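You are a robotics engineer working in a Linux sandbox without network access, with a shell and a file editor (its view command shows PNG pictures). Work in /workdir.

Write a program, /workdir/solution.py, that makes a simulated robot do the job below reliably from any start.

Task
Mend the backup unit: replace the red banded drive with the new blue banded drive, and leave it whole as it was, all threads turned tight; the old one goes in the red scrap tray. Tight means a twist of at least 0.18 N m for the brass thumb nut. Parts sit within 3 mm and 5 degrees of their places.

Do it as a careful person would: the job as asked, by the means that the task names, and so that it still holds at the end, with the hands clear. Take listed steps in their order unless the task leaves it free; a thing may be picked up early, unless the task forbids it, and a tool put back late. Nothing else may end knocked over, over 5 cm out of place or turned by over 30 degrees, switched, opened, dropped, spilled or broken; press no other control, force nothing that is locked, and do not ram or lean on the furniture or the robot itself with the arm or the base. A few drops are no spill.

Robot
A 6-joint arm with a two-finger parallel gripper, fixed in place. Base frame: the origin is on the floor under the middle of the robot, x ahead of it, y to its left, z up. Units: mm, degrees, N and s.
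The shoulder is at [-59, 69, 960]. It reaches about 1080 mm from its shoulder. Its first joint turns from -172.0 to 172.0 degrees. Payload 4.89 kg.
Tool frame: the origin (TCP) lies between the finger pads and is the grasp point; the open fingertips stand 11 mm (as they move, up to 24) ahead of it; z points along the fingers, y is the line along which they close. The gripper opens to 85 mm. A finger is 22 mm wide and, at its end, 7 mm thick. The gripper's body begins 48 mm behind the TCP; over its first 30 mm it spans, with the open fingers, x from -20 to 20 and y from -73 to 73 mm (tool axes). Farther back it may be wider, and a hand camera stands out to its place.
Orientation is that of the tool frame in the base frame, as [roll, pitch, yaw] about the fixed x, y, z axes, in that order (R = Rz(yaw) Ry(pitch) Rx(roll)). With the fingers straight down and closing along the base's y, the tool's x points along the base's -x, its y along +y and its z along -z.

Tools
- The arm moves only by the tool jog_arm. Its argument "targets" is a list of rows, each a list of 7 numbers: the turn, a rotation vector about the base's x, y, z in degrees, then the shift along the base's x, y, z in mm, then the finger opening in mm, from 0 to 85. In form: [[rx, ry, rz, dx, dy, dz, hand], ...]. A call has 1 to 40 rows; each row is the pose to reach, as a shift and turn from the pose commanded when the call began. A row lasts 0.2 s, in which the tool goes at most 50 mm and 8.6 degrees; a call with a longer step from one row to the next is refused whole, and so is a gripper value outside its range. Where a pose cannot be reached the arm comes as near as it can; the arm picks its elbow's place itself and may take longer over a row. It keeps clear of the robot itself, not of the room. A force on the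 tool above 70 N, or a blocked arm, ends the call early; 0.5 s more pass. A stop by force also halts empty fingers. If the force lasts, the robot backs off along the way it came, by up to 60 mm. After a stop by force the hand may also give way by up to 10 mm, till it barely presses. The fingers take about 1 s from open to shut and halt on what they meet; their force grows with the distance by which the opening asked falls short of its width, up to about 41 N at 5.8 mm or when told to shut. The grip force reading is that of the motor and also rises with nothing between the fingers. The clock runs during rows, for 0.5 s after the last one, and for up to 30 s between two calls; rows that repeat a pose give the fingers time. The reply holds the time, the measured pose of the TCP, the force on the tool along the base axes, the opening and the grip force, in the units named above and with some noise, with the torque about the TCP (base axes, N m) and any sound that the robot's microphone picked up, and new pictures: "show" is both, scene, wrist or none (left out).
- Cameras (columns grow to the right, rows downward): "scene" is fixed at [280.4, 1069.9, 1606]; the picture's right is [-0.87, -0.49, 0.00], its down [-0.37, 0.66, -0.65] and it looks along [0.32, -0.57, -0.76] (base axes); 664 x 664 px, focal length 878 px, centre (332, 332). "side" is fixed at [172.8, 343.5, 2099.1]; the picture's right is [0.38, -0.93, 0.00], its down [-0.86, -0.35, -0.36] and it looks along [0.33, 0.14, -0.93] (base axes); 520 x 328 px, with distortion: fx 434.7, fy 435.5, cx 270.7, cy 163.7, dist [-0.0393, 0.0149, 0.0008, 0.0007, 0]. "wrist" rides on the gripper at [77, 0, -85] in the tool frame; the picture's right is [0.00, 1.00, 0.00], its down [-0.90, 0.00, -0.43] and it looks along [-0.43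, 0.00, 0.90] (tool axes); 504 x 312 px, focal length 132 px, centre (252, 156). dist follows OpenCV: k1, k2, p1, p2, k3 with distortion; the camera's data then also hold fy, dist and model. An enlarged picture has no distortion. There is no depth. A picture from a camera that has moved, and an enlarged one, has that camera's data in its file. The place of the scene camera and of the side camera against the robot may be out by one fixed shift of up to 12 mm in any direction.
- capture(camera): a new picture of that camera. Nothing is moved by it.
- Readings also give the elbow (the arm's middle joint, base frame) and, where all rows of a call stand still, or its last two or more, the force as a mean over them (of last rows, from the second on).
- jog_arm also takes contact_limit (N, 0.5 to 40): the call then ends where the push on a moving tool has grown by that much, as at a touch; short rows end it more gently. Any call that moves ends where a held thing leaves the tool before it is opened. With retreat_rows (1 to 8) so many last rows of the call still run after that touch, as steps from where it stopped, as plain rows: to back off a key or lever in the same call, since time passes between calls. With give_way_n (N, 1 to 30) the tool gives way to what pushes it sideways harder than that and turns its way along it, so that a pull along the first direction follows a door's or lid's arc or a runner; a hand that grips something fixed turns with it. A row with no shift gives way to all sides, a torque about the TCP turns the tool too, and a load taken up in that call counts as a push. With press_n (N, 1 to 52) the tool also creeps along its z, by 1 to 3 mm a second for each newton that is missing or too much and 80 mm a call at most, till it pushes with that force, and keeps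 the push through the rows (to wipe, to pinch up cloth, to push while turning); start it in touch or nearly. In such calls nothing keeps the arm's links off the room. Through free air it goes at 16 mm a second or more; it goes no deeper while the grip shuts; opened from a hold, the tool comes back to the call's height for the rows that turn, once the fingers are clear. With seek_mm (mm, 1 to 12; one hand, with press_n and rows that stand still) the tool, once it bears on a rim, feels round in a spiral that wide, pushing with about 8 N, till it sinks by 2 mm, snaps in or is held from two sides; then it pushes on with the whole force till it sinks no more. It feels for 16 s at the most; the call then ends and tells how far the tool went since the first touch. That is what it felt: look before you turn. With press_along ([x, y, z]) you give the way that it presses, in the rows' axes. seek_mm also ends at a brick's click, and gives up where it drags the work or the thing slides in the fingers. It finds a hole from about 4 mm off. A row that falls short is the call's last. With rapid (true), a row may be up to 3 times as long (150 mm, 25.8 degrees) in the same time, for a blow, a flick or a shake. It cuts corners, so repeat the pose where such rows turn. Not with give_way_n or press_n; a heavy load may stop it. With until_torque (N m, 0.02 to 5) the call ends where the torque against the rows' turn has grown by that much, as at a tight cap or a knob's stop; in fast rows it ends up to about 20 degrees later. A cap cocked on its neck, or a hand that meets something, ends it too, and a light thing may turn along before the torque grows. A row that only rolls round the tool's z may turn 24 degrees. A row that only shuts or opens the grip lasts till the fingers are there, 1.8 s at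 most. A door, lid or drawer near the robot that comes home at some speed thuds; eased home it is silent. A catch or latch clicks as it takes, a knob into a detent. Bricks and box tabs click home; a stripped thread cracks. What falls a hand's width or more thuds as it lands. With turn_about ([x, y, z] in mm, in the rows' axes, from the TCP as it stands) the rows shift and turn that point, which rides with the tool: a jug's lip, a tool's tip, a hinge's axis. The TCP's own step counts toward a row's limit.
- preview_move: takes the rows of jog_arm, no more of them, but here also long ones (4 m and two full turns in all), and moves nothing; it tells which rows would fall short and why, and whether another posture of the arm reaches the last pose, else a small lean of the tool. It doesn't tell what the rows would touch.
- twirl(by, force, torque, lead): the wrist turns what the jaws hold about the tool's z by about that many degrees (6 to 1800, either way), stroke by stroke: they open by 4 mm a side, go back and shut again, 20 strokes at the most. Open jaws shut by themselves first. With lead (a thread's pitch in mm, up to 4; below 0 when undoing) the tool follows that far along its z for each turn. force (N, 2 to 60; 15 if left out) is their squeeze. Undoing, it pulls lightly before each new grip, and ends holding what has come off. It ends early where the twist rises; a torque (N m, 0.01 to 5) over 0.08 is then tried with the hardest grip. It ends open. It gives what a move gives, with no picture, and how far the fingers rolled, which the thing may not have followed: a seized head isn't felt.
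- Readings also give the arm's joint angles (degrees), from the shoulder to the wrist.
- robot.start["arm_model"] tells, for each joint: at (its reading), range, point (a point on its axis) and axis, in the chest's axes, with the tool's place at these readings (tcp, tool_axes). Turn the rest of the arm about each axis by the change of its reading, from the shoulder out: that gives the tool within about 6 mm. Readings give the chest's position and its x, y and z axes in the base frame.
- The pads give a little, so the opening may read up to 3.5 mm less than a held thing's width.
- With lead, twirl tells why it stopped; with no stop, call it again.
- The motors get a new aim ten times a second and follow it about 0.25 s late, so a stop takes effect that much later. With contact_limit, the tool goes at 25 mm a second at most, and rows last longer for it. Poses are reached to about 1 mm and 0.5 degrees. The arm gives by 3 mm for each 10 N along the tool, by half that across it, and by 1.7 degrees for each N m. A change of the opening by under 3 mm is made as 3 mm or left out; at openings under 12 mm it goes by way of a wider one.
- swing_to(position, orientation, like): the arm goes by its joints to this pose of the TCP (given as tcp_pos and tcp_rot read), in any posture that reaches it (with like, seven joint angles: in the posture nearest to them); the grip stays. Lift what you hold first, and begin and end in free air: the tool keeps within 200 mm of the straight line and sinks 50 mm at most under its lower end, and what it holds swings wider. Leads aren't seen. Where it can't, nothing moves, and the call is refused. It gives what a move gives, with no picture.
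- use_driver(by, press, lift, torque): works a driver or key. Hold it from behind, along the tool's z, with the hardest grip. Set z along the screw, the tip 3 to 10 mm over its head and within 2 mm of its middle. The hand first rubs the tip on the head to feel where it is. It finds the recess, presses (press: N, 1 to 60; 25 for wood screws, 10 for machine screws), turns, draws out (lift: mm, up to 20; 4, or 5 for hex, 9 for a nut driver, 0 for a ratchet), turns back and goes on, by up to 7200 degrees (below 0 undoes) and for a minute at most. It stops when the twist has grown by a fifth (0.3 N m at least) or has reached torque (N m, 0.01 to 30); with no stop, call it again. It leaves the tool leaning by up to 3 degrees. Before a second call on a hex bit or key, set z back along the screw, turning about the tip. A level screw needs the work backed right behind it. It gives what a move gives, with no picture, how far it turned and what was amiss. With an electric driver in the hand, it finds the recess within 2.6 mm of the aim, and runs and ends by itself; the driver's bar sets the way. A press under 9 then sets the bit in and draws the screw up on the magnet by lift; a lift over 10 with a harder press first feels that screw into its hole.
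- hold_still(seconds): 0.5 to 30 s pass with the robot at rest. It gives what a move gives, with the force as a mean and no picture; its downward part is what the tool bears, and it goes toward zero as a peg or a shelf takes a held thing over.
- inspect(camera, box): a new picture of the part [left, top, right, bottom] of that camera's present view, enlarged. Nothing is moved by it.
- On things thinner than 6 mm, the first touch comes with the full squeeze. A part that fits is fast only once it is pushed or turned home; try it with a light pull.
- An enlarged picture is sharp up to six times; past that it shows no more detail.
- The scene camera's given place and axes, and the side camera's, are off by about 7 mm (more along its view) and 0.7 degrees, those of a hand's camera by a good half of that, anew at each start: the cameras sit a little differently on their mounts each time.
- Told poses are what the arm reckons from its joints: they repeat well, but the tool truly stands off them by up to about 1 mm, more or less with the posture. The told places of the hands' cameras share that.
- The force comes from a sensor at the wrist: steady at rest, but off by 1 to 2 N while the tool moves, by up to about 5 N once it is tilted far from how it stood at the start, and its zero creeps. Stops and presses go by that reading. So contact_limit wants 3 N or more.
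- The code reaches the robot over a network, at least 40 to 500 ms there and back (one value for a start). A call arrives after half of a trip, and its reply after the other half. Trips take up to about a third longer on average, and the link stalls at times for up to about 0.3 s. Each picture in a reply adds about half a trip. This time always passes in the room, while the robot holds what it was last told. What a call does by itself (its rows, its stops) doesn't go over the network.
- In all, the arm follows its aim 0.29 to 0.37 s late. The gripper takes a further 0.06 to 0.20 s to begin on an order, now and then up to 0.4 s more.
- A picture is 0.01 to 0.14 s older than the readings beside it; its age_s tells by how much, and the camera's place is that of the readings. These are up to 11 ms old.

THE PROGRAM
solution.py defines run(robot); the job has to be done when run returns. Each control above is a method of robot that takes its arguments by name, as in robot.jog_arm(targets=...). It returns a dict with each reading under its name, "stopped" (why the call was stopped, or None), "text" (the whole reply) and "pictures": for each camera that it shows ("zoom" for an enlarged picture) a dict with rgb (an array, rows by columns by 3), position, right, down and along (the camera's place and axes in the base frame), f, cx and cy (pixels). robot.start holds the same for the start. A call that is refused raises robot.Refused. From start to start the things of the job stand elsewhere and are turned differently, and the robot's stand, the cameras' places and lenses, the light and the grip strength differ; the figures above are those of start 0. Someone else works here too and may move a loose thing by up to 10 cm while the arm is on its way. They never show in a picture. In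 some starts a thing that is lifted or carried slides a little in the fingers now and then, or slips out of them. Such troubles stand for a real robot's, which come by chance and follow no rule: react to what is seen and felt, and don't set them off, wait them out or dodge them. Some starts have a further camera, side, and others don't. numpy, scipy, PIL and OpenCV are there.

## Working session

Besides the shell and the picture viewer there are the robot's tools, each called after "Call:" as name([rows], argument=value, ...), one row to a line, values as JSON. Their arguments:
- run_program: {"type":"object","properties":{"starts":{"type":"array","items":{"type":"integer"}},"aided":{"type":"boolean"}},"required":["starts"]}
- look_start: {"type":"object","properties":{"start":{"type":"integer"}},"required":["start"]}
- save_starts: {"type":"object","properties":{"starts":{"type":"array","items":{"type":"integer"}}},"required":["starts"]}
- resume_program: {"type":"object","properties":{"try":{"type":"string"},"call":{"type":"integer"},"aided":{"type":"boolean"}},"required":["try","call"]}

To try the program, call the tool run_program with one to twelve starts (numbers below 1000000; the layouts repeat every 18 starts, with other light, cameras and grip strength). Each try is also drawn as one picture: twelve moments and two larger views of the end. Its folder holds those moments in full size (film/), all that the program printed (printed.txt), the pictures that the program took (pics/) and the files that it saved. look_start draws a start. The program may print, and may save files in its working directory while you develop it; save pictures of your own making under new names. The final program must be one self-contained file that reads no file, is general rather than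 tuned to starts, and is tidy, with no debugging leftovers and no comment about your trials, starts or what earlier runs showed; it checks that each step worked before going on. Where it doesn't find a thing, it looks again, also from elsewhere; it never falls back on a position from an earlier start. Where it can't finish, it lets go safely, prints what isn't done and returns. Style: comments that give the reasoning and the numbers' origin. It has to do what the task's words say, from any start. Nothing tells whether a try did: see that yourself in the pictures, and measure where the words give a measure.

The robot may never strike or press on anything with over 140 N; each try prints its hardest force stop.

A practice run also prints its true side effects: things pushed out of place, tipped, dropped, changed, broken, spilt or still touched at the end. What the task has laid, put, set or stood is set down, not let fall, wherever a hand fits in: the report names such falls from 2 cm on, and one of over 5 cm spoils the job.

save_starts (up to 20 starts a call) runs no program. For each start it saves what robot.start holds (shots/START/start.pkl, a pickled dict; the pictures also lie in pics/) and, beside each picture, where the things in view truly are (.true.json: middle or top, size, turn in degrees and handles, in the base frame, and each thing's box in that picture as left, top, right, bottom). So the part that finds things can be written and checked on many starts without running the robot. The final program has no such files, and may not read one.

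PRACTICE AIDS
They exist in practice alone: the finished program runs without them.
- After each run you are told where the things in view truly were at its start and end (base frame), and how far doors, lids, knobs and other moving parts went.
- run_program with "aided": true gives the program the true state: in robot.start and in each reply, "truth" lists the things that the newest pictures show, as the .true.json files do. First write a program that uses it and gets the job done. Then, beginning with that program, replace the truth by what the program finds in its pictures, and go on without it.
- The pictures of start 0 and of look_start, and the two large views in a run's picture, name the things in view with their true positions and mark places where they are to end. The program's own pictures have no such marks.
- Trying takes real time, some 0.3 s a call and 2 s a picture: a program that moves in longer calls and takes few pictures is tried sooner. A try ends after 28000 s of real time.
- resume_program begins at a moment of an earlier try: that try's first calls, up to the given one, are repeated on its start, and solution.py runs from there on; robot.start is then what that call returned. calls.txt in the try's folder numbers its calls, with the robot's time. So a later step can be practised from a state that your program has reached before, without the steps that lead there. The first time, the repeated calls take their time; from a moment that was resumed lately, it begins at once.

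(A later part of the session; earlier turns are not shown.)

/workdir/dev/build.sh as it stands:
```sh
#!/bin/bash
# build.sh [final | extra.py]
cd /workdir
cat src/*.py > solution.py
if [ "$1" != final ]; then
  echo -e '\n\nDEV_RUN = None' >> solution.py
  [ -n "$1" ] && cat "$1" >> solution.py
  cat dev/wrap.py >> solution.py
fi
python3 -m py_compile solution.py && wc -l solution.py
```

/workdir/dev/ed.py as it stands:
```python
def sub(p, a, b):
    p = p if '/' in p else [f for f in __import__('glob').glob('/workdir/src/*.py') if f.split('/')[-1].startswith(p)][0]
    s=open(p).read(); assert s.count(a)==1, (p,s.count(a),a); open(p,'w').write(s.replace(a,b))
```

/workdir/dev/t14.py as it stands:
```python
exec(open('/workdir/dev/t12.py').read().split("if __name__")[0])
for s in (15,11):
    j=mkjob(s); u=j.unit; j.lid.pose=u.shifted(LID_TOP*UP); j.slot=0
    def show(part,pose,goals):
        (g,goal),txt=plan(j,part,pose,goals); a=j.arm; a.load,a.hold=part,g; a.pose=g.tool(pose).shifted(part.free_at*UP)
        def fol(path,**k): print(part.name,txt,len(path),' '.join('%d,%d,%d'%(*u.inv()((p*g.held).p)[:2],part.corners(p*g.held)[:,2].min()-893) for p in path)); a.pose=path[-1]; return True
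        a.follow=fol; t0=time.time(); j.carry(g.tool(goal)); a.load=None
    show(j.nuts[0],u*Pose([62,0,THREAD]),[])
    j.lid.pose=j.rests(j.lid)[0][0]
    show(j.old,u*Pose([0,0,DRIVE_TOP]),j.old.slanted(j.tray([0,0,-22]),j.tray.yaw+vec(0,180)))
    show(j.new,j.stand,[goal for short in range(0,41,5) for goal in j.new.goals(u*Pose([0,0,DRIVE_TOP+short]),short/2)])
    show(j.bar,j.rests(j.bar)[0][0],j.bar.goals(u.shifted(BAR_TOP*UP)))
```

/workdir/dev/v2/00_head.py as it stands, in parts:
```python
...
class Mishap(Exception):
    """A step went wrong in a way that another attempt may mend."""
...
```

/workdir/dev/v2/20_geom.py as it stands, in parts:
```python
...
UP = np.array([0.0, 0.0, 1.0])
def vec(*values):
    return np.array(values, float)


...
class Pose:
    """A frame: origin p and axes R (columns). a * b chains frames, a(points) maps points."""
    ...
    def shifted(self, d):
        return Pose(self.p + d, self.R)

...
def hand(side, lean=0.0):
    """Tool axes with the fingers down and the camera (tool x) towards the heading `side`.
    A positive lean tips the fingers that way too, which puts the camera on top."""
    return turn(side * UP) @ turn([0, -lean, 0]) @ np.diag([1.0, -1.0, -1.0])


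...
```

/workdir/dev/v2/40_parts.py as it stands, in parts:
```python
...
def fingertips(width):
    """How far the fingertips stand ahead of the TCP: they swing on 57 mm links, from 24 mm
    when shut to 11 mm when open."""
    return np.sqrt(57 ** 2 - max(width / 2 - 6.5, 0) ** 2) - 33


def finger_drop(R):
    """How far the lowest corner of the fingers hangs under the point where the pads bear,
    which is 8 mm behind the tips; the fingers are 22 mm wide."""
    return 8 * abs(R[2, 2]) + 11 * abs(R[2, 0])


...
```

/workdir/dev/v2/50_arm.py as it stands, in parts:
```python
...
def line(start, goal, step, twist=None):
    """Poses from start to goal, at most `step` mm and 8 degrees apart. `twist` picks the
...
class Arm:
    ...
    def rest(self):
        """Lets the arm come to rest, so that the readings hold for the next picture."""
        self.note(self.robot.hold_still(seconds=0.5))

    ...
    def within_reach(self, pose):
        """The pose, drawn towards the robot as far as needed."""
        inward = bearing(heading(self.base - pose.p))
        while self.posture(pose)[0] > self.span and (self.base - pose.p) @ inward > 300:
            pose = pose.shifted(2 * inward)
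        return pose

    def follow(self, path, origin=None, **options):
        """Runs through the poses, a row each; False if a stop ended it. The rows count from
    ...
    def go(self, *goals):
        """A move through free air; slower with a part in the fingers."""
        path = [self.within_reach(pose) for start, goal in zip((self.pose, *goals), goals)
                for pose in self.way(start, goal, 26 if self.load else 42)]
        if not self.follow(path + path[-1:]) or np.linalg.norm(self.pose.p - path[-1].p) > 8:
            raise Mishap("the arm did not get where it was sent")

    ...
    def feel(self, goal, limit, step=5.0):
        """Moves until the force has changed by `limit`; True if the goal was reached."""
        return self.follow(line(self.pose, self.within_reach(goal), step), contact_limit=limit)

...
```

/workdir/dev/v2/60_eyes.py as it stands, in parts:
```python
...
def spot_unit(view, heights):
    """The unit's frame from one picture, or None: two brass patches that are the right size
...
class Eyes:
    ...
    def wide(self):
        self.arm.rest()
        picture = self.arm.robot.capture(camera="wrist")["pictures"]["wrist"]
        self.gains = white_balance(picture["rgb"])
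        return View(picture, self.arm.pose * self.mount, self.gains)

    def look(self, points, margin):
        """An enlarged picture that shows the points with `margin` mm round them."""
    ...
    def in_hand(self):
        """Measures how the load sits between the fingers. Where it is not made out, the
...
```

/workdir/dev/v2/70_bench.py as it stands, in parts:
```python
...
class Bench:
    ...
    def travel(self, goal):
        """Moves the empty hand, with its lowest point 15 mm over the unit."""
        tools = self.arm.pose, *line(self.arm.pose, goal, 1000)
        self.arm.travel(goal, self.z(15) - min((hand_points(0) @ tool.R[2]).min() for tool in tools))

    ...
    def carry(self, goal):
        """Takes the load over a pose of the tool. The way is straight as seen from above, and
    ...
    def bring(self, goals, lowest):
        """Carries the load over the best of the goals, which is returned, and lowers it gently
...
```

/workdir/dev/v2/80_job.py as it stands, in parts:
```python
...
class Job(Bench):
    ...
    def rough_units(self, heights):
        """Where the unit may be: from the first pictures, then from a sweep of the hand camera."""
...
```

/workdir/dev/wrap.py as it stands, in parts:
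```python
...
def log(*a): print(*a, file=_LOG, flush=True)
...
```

```bash
cd /workdir && cat > /tmp/e1.py <<'EOF'
import sys; sys.path.insert(0,'dev')
from ed import sub
# --- survey
sub('80', '''        for rough in self.rough_units(heights):
            # A drawing of the unit would seem to shift between two views.
            self.set_unit(rough)
            found = []
            for x in (-80, 0):
                tool = Pose(np.append(self.unit([x, 120, 0])[:2], heights[1] + 70), hand(self.unit.yaw + 90))
                arm.travel(arm.within_reach(tool), tool.p[2])
                found.append(spot_unit(eyes.look(rough.p, 130), heights))
            if all(found) and np.linalg.norm((found[0].p - found[1].p)[:2]) < 18:
                break
        else:
            self.unit = None
            raise Mishap("the backup unit is not to be found")
        view, tool = eyes.wide(), arm.pose
        self.set_unit(found[1])
''','''        if not any(self.check_unit(rough, heights) for rough in self.rough_units(heights)):
            self.unit = None
            raise Mishap("the backup unit is not to be found")
        view, tool = eyes.wide(), arm.pose
''')
sub('80','vec(0, -35, 35, -70, 70)','vec(0, -35, -70, -35, 0, 35, 70)')
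sub('80','''    def set_unit(self, frame):''','''    def check_unit(self, frame, heights):
        """Looks at what may be the unit from two places where the fingers do not hide its nuts.
        A drawing of the unit would seem to shift between them."""
        self.set_unit(frame)
        for offset in ((-60, 40, 0), (0, 120, 0)):
            before = self.unit
            tool = Pose(np.append(before(offset)[:2], heights[1] + 70), hand(before.yaw + 90))
            self.arm.travel(self.arm.within_reach(tool), tool.p[2])
            frame = spot_unit(self.eyes.look(before.p, 130), heights)
            if not frame:
                return False
            self.set_unit(frame)
        return np.linalg.norm((frame.p - before.p)[:2]) < 18

    def set_unit(self, frame):''')
# --- no second measure for a plain set-down
sub('70','''        self.carry(arm.hold.tool(target))
        self.eyes.in_hand()
''','''        self.carry(arm.hold.tool(target))
''')
sub('70','target = self.bring(goals, mouth + 8)','target = self.bring(goals, mouth + 12)')
sub('60','np.arange(-21, 4, 1.5))','np.arange(-12, 4, 1.5))')
EOF
python3 /tmp/e1.py; python3 dev/t14.py | cut -c1-400
```

```text
thumb nut R w26 5@90>5@150 z-133 t0 14 62,0,9 68,13,7 75,26,6 82,39,6 89,52,3 96,65,-4 102,78,-5 106,84,-29 109,91,-53 113,97,-77 116,104,-101 123,117,-101 130,130,-101 130,130,-101
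red banded drive D w70 -10@90>35@90 z-65 t45 21 -5,4,-40 -10,9,-18 -15,0,-18 -31,0,-17 -39,0,-5 -47,0,7 -63,0,7 -79,0,7 -95,0,7 -111,0,7 -127,0,7 -143,0,4 -148,0,-14 -153,0,-33 -159,0,-53 -174,0,-57 -182,0,-79 -190,0,-102 -206,0,-102 -222,0,-102 -222,0,-102
blue banded drive D w70 25@90>25@90 z-23 t0 17 168,1,-98 154,0,-98 139,0,-98 123,0,-98 115,0,-75 108,0,-53 103,0,-33 97,0,-13 92,0,7 77,0,7 61,0,7 46,0,7 30,0,7 23,0,-5 15,0,-18 0,0,-18 0,0,-18
clamp bar D w18 0@90>0@90 z-23 t0 22 0,265,-116 0,257,-103 0,249,-90 0,233,-90 0,218,-71 0,202,-70 0,187,-70 0,171,-70 0,155,-70 0,140,-70 0,124,-70 0,109,-70 0,93,-54 0,85,-37 0,77,-19 0,62,-18 0,46,-18 0,38,-5 0,31,7 0,15,7 0,0,7 0,0,7
thumb nut R w26 0@-150>0@-120 z-133 t0 13 62,0,12 68,13,12 75,26,7 82,39,7 89,52,4 96,65,-5 102,78,-5 109,91,-8 113,97,-29 116,104,-50 123,117,-69 130,130,-85 130,130,-85
red banded drive D w70 -15@-90>30@90 z-65 t45 30 0,0,-40 0,0,-18 -9,0,-18 -14,-1,-5 -18,-1,7 -28,-2,7 -37,-2,7 -47,-3,7 -57,-3,7 -66,-4,6 -76,-4,7 -86,-4,7 -96,-5,0 -106,-5,0 -116,-5,0 -126,-5,-6 -136,-4,-6 -145,-4,-7 -155,-4,-11 -165,-3,-12 -175,-3,-14 -178,-3,-31 -181,-2,-48 -184,-2,-65 -194,-2,-69 -198,-1,-85 -203,-1,-102 -212,0,-102 -222,0,-102 -222,0,-102
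blue banded drive D w70 0@90>0@90 z-33 t0 17 170,0,-98 154,0,-98 139,0,-98 123,0,-98 115,0,-75 108,0,-53 103,0,-33 97,0,-13 92,0,7 77,0,7 61,0,7 46,0,7 30,0,7 23,0,-5 15,0,-18 0,0,-18 0,0,-18
clamp bar D w18 0@90>0@90 z-23 t0 22 0,265,-116 0,257,-103 0,249,-90 0,233,-90 0,218,-71 0,202,-70 0,187,-70 0,171,-70 0,155,-70 0,140,-70 0,124,-70 0,109,-70 0,93,-54 0,85,-37 0,77,-19 0,62,-18 0,46,-18 0,38,-5 0,31,7 0,15,7 0,0,7 0,0,7
```

```bash
cd /workdir && for s in 9 4 12 1 3 8; do echo "== $s"; grep -E "DROP |< examine|< calibrate" runs/015_start$s/log.txt | sed 's/ rv\[[^]]*\]//g; s/  */ /g' | cut -c1-200 | tail -4; grep -A3 "^DROP [a-z]" runs/015_start$s/log.txt | tail -3 | cut -c1-120;  done; cat dev/ex5.py | head -40
```

```text
== 9
 < examine [458.9 723.2 749.7] yaw 92.5 tilt 0.0 TRUE [459.0, 724.0, 745.0] y-88.0 t0
 < examine [459. 723.3 750.1] yaw 92.5 tilt 0.0 TRUE [459.0, 724.0, 745.0] y-88.0 t0
 < examine [458.9 723.6 749.8] yaw 92.5 tilt 0.0 TRUE [459.0, 724.0, 745.0] y-88.0 t0
 < examine [458.9 723.3 749.4] yaw 92.5 tilt 0.0 TRUE [459.0, 724.0, 745.0] y-88.0 t0
  #207 t420.9 [437.2 738.5 807.6] [-179.8, 0.0, -89.9] F [ 0.  -0.1  0.2] Mz 0.00 w 36.1  thud
  #208 t422.8 [437.3 738.4 807.5] [-179.8, 0.1, -89.9] F [ 0.1 -0.1  0.1] Mz 0.01 w 36.1  
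  #209 t424.4 [437.3 738.4 807.5] [-179.8, 0.1, -89.9] F [ 0.1 -0.1  0.2] Mz 0.01 w 0.0  
== 4
 < examine [496.2 746. 761.9] yaw 95.0 tilt 90.0 TRUE [505.0, 746.0, 763.0] y-85.0 t90 | [565.0, 642.0, 883.0] y-90.0 t0
 < examine [496.2 746. 761.1] yaw 94.9 tilt 90.0 TRUE [505.0, 746.0, 763.0] y-85.0 t90 | [565.0, 642.0, 883.0] y-90.0 t0
 < examine [496.2 746. 761.6] yaw 94.9 tilt 90.0 TRUE [505.0, 746.0, 763.0] y-85.0 t90 | [565.0, 642.0, 883.0] y-90.0 t0
 < examine [495.9 745.9 761. ] yaw 95.0 tilt 90.0 TRUE [505.0, 746.0, 763.0] y-85.0 t90 | [565.0, 642.0, 883.0] y-90.0 t0
  #92 t247.1 [474.7 726.8 914.1] [-179.9, 19.4, -115.7] F [-0.5  1.1  0.4] Mz -0.05 w 44.4  thud
  #93 t248.9 [474.7 726.9 913.9] [-180.0, 19.3, -115.8] F [-0.1  1.3  0.1] Mz -0.05 w 44.4  
  #94 t250.5 [474.8 726.8 914. ] [-180.0, 19.3, -115.8] F [-0.1  1.3  0.1] Mz -0.02 w 0.0  
== 12
 < examine [382.1 496.9 752. ] yaw 179.7 tilt 106.3 TRUE [421.0, 526.0, 767.0] y0.0 t108 | [515.0, 499.0, 763.0] y-90.0 t0 | [246.0, 146.0, 745.0] y0.0 t90
 < examine [382. 497.1 752. ] yaw -178.6 tilt 106.6 TRUE [421.0, 526.0, 767.0] y0.0 t108 | [515.0, 499.0, 763.0] y-90.0 t0 | [246.0, 146.0, 745.0] y0.0 t90
 < examine [381.9 497.2 753. ] yaw 169.3 tilt 103.3 TRUE [421.0, 526.0, 767.0] y0.0 t108 | [515.0, 499.0, 763.0] y-90.0 t0 | [246.0, 146.0, 745.0] y0.0 t90
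 < examine [381.5 497.6 754.8] yaw 163.2 tilt 100.7 TRUE [421.0, 526.0, 767.0] y0.0 t108 | [515.0, 499.0, 763.0] y-90.0 t0 | [246.0, 146.0, 745.0] y0.0 t90
  #222 t531.7 [514.6 546.1 967.3] [159.8, -17.9, 140.5] F [1.2 0.5 0.6] Mz 0.06 w 85.2  
  #223 t533.7 [514.4 546.3 967.2] [159.9, -17.8, 140.1] F [0.9 0.2 0.6] Mz 0.01 w 85.2  
  #224 t536.1 [514.4 546.3 967.2] [159.9, -17.8, 140.1] F [0.7 0.1 0.5] Mz 0.03 w 0.0  
== 1
 < examine [503.1 662.9 925.2] yaw 90.5 tilt 16.2 TRUE [515.0, 686.0, 810.0] y-90.0 t0 | [530.0, 805.0, 781.0] y-90.0 t56 | [515.0, 622.0, 810.0] y-90.0 t0
 < examine [492.9 663. 925. ] yaw 89.9 tilt 16.7 TRUE [515.0, 686.0, 810.0] y-90.0 t0 | [530.0, 805.0, 781.0] y-90.0 t56 | [515.0, 622.0, 810.0] y-90.0 t0
 < examine [492.6 663.4 924.7] yaw 90.1 tilt 16.8 TRUE [515.0, 686.0, 810.0] y-90.0 t0 | [530.0, 805.0, 781.0] y-90.0 t56 | [515.0, 622.0, 810.0] y-90.0 t0
 < examine [492.3 663.1 925.6] yaw 89.9 tilt 16.6 TRUE [515.0, 686.0, 810.0] y-90.0 t0 | [530.0, 805.0, 781.0] y-90.0 t56 | [515.0, 622.0, 810.0] y-90.0 t0
  #212 t393.6 [515.8 698.1 987.4] [179.6, -14.5, 90.0] F [-0.8 -0.7 -0.3] Mz -0.04 w 85.3  
  #213 t395.2 [515.5 698.3 987.1] [179.7, -14.4, 90.0] F [-0.7 -0.6 -0.3] Mz -0.03 w 85.3  
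  #214 t397.2 [515.6 698.3 987.1] [179.7, -14.4, 90.0] F [-0.7 -0.6 -0.4] Mz -0.02 w 0.0  
== 3
 < examine None TRUE [306.0, 367.0, 788.0] y-58.0 t90
 < examine [497.5 589.8 885.1] yaw 71.1 tilt 76.8 TRUE [306.0, 367.0, 788.0] y-58.0 t90
 < examine None TRUE [306.0, 367.0, 788.0] y-58.0 t90
 < examine [498.5 589.8 883.5] yaw 72.5 tilt 75.9 TRUE [306.0, 367.0, 788.0] y-58.0 t90
  #126 t257.1 [439.9 549.1 973. ] [-179.9, 0.1, -90.2] F [0.  0.5 0.4] Mz 0.00 w 32.5  
  #127 t258.8 [439.6 548.9 973.2] [180.0, 0.1, -90.2] F [0.1 0.5 0.4] Mz 0.00 w 32.5  
  #128 t260.4 [439.6 548.9 973.2] [180.0, 0.1, -90.2] F [0.1 0.5 0.4] Mz 0.00 w 0.0  
== 8
 < examine [499.2 662.9 924.9] yaw 90.3 tilt 16.1 TRUE [515.0, 686.0, 810.0] y-90.0 t0 | [229.0, 694.0, 775.0] y-90.0 t90 | [515.0, 622.0, 810.0] y-90.0 t0
 < examine [489.1 662.5 926.1] yaw 89.8 tilt 15.8 TRUE [515.0, 686.0, 810.0] y-90.0 t0 | [229.0, 694.0, 775.0] y-90.0 t90 | [515.0, 622.0, 810.0] y-90.0 t0
 < examine [487.9 663.1 925.5] yaw 89.8 tilt 15.7 TRUE [515.0, 686.0, 810.0] y-90.0 t0 | [229.0, 694.0, 775.0] y-90.0 t90 | [515.0, 622.0, 810.0] y-90.0 t0
 < examine [498.5 662.9 925. ] yaw 90.6 tilt 16.0 TRUE [515.0, 686.0, 810.0] y-90.0 t0 | [229.0, 694.0, 775.0] y-90.0 t90 | [515.0, 622.0, 810.0] y-90.0 t0
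  #239 t444.3 [515.1 667.1 965.8] [-178.7, -15.1, 89.3] F [0.1 1.  0.8] Mz 0.00 w 85.3  
  #240 t445.9 [515.  667.3 965.9] [-178.7, -15.0, 89.3] F [-0.1  1.1  1.1] Mz 0.00 w 85.3  
  #241 t447.9 [515.1 667.3 966. ] [-178.7, -15.0, 89.5] F [-0.3  1.   1.1] Mz 0.01 w 0.0  
def ex5(robot):
    r = robot._r
    p0 = vec(*r.start['tcp_pos'])
    foot = vec(616, 449, 754); pad = vec(0, 4.4, -7.1)
    v = p0 + pad - foot; L = np.linalg.norm(v)
    def show(tag):
        rep = r.capture(camera='wrist')
        log(tag, rep.get('tcp_pos'), [(t['name'][:9], t['centre'], t['tilt']) for t in rep['truth'] if 'centre' in t and 'red' in t['name'] and 'goal' not in t['name']])
        cv2.imwrite('w%s.png' % tag, rep['pictures']['wrist']['rgb'][:, :, ::-1])
    show('0')
    sent = p0
    for k, s in enumerate(np.linspace(np.arcsin(v[2] / L), np.arcsin(15.6 / L), 7)[1:]):
        p = foot + L * vec(0, -np.cos(s), np.sin(s)) - pad
        rep = r.jog_arm(targets=[[0, 0, 0, *map(float, (p - sent) * f), 0] for f in (0.33, 0.66, 1)]); sent = p
        log(rep['tcp_pos'], rep['ft_force'], rep['ft_torque'])
        show(str(k + 1))
    r.jog_arm(targets=[[0, 0, 0, 0, 0, 0, 85]]); show('open')
    r.jog_arm(targets=[[0, 0, 0, 0, 0, 40, 85]]); show('up')
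DEV_RUN = ex5
```

```bash
cd /workdir && cat > dev/ex6.py <<'EOF'
def ex6(robot):
    r = robot._r; job = Job(robot); arm = job.arm
    def show(tag, key):
        rep = r.capture(camera='scene')
        T = [t for t in rep['truth'] if 'centre' in t and key in t['name'] and 'goal' not in t['name']]
        log(tag, [(t['name'][:9], t['centre'], t['yaw'], t['tilt']) for t in T])
        return T
    key, near, top, lean = EX
    arm.opening = 0
    arm.go(arm.pose.shifted((980 - arm.pose.p[2]) * UP))
    for press in (3, 6, 12):
        T = show('before', key); c = min((vec(*t['centre']) for t in T), key=lambda c: np.linalg.norm(c[:2] - near))
        R = hand(180, lean); tool = Pose(c + (top + finger_drop(R)) * UP - (fingertips(0) - 8) * R[:, 2], R)
        arm.travel(tool.shifted(20 * UP), 960 if press == 3 else 0)
        arm.feel(tool.shifted(-15 * UP), 3, step=2)
        s = arm.pose
        arm.follow([s.shifted(-(press - 3) / 3.3 * UP)] * 3); arm.rest()
        s = s.shifted(-(press - 3) / 3.3 * UP)
        arm.follow(line(s, s.shifted(vec(-25, 0, 0)), 5), origin=s); arm.rest(); log('F', arm.force)
        arm.go(arm.pose.shifted(25 * UP))
    show('after', key)
DEV_RUN = ex6
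EOF
(echo "EX = ('clamp', (459, 724), 5, 0)"; cat dev/ex6.py) > /tmp/x.py; dev/build.sh /tmp/x.py
```

```text
1779 solution.py
```

Call:
resume_program(try="015_start9", call=209, aided=true)

```text
start 9: the program ran to its end; ended at 425 s after 0 calls; force stops 0; side effects: none; picture: runs/016_start9/film.png
truly, at the start (base frame, mm): silver unit lid middle [565.0, 654.0, 859.0], turned -90.0 degrees; blue banded drive middle [565.0, 824.0, 800.0], turned -90.0 degrees; brass thumb nut middle [565.0, 716.0, 883.0], turned -90.0 degrees; brass thumb nut middle [565.0, 592.0, 883.0], turned -90.0 degrees; red scrap tray top [565.0, 449.0, 754.0], turned 90.0 degrees
truly, at the end (base frame, mm): yellow clamp bar middle [459.0, 724.0, 745.0], turned -88.0 degrees; silver unit lid middle [374.0, 414.0, 774.0], turned -90.0 degrees; blue banded drive middle [565.0, 686.0, 810.0], turned -90.0 degrees; blue banded drive middle [565.0, 824.0, 800.0], turned -90.0 degrees; blue banded drive middle [565.0, 622.0, 810.0], turned -90.0 degrees; brass thumb nut middle [397.0, 653.0, 750.0], turned 46.0 degrees; brass thumb nut middle [401.0, 561.0, 750.0], turned 49.0 degrees; red banded drive middle [565.0, 654.0, 810.0], turned -90.0 degrees; red scrap tray top [565.0, 449.0, 754.0], turned 90.0 degrees; backup unit middle [565.0, 654.0, 817.0], turned -90.0 degrees; repair parts board middle [620.0, 654.0, 760.0], turned -90.0 degrees; red scrap tray middle [565.0, 449.0, 763.0], turned -90.0 degrees; yellow cloth middle [597.0, 1099.0, 758.0], its own corners [[510.0, 1155.0, 743.0], [546.0, 1090.0, 740.0], [642.0, 1003.0, 741.0], [601.0, 1150.0, 741.0]], 22% lying open
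t))
         ~~~~~~~~~~~~~~~~~^^^^^^^^^^^^^^^
  File "solution.py", line 1664, in ex6
    r = robot._r; job = Job(robot); arm = job.arm
                        ~~~^^^^^^^
  File "solution.py", line 1772, in __init
    _S['job'] = self; _init(self, robot)
                      ~~~~~^^^^^^^^^^^^^
  File "solution.py", line 961, in __init__
    self.eyes = Eyes(self.arm)
                ~~~~^^^^^^^^^^
  File "solution.py", line 888, in __init__
    self.arm, self.lens = arm, arm.robot.start["pictures"]["wrist"]
                               ~~~~~~~~~~~~~~~~~~~~~~~~~~~^^^^^^^^^
KeyError: 'wrist'
```

```bash
cd /workdir && sed -i 's/job = Job(robot); arm = job.arm/arm = Arm(robot)/' dev/ex6.py && (echo "EX = ('clamp', (459, 724), 5, 0)"; cat dev/ex6.py) > /tmp/x.py; dev/build.sh /tmp/x.py
```

```text
1779 solution.py
```

Call:
resume_program(try="015_start9", call=209, aided=true)

```text
start 9: the program ran to its end; ended at 472 s after 27 calls; force stops 0; side effects: none; picture: runs/017_start9/film.png
truly, at the start (base frame, mm): silver unit lid middle [565.0, 654.0, 859.0], turned -90.0 degrees; blue banded drive middle [565.0, 824.0, 800.0], turned -90.0 degrees; brass thumb nut middle [565.0, 716.0, 883.0], turned -90.0 degrees; brass thumb nut middle [565.0, 592.0, 883.0], turned -90.0 degrees; red scrap tray top [565.0, 449.0, 754.0], turned 90.0 degrees
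truly, at the end (base frame, mm): yellow clamp bar middle [406.0, 724.0, 745.0], turned -85.0 degrees; silver unit lid middle [374.0, 414.0, 774.0], turned -90.0 degrees; blue banded drive middle [565.0, 686.0, 810.0], turned -90.0 degrees; blue banded drive middle [565.0, 824.0, 800.0], turned -90.0 degrees; blue banded drive middle [565.0, 622.0, 810.0], turned -90.0 degrees; brass thumb nut middle [391.0, 653.0, 750.0], turned 50.0 degrees; brass thumb nut middle [401.0, 561.0, 750.0], turned 49.0 degrees; red banded drive middle [565.0, 654.0, 810.0], turned -90.0 degrees; red scrap tray top [565.0, 449.0, 754.0], turned 90.0 degrees; backup unit middle [565.0, 654.0, 817.0], turned -90.0 degrees; repair parts board middle [620.0, 654.0, 760.0], turned -90.0 degrees; red scrap tray middle [565.0, 449.0, 763.0], turned -90.0 degrees; yellow cloth middle [597.0, 1099.0, 758.0], its own corners [[510.0, 1155.0, 743.0], [546.0, 1090.0, 740.0], [642.0, 1003.0, 741.0], [601.0, 1150.0, 741.0]], 22% lying open
```

```bash
cd /workdir && cat runs/017_start9/log.txt | cut -c1-150
```

```text
  #0 t424.4 [437.1 738.3 807.9] [-179.8, 0.1, -89.9] F [ 0.1 -0.1  0.2] Mz 0.01 w 0.0  
  #1 t426.6 [437.1 738.4 980. ] [-179.8, 0.1, -89.9] F [ 0.   0.3 -0.3] Mz 0.00 w 0.0  
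before [('yellow cl', [459.0, 724.0, 745.0], -88.0, 0)]
  #2 t430.8 [459.3 723.9 959.8] [179.9, 0.2, -180.0] F [-0.8  0.  -0.1] Mz 0.01 w 0.0  
  #3 t432.8 [458.6 724.1 794. ] [179.8, -0.4, -179.9] F [0.2 0.2 0. ] Mz 0.01 w 0.0  
  #4 t436.4 [458.5 724.3 773.4] [-179.9, 0.0, -179.9] F [-0.1  0.9  0.7] Mz 0.01 w 0.0 stopped in row 14: the force on the tool 
  #5 t438.1 [458.5 724.3 773.4] [-179.9, 0.0, -179.9] F [-0.2  0.3  0.1] Mz 0.01 w 0.0  
  #7 t441.7 [434.4 724.2 773.5] [-179.9, 0.1, -179.9] F [ 0.4  0.2 -0.1] Mz 0.00 w 0.0  
F [0.3 0.1 0.1]
  #9 t444.5 [434.  724.6 798.1] [-179.9, 0.1, -179.9] F [ 0.2  0.6 -0.7] Mz 0.00 w 0.0  
before [('yellow cl', [454.0, 724.0, 745.0], -88.0, 0)]
  #10 t446.5 [453.8 723.6 794.1] [-179.9, 0.0, -179.9] F [-0.3  0.1 -0.1] Mz 0.00 w 0.0  
  #11 t450.1 [453.9 723.9 773.5] [-179.9, 0.0, -179.9] F [-0.3  0.3  0.8] Mz 0.00 w 0.0 stopped in row 14: the force on the tool 
  #12 t451.7 [453.9 723.9 773.5] [-179.9, 0.0, -179.9] F [-0.4 -0.2  2.5] Mz 0.01 w 0.0  
  #14 t455.3 [429.5 723.7 773.1] [-179.9, 0.1, -179.9] F [ 0.9 -0.3  2.1] Mz 0.01 w 0.0  
F [ 1.1 -0.4  2.4]
  #16 t458.1 [429.  723.9 797.7] [-179.9, 0.0, -179.9] F [ 0.1 -0.1 -1. ] Mz -0.01 w 0.0  
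before [('yellow cl', [430.0, 724.0, 745.0], -89.0, 0)]
  #17 t460.0 [429.7 724.8 793.6] [-179.9, 0.0, 179.6] F [-0.3  0.2 -0.1] Mz 0.00 w 0.0  
  #18 t463.6 [430.4 724.  773.3] [179.7, -0.1, 179.9] F [ 0.1 -0.1  1.2] Mz 0.03 w 0.0 stopped in row 14: the force on the tool 
  #19 t465.3 [430.4 724.  773.3] [179.7, 0.0, 179.9] F [-1.  -1.4  5.5] Mz 0.01 w 0.0  
  #21 t468.8 [406.2 723.7 773.1] [179.6, 0.1, 179.9] F [2.2 0.2 5.1] Mz 0.02 w 0.0  
F [ 2.3 -0.1  5.1]
  #23 t471.6 [404.7 723.2 795.7] [179.7, 0.0, 179.9] F [-0.1  0.  -0.7] Mz 0.00 w 0.0  
after [('yellow cl', [406.0, 724.0, 745.0], -85.0, 0)]
END
```

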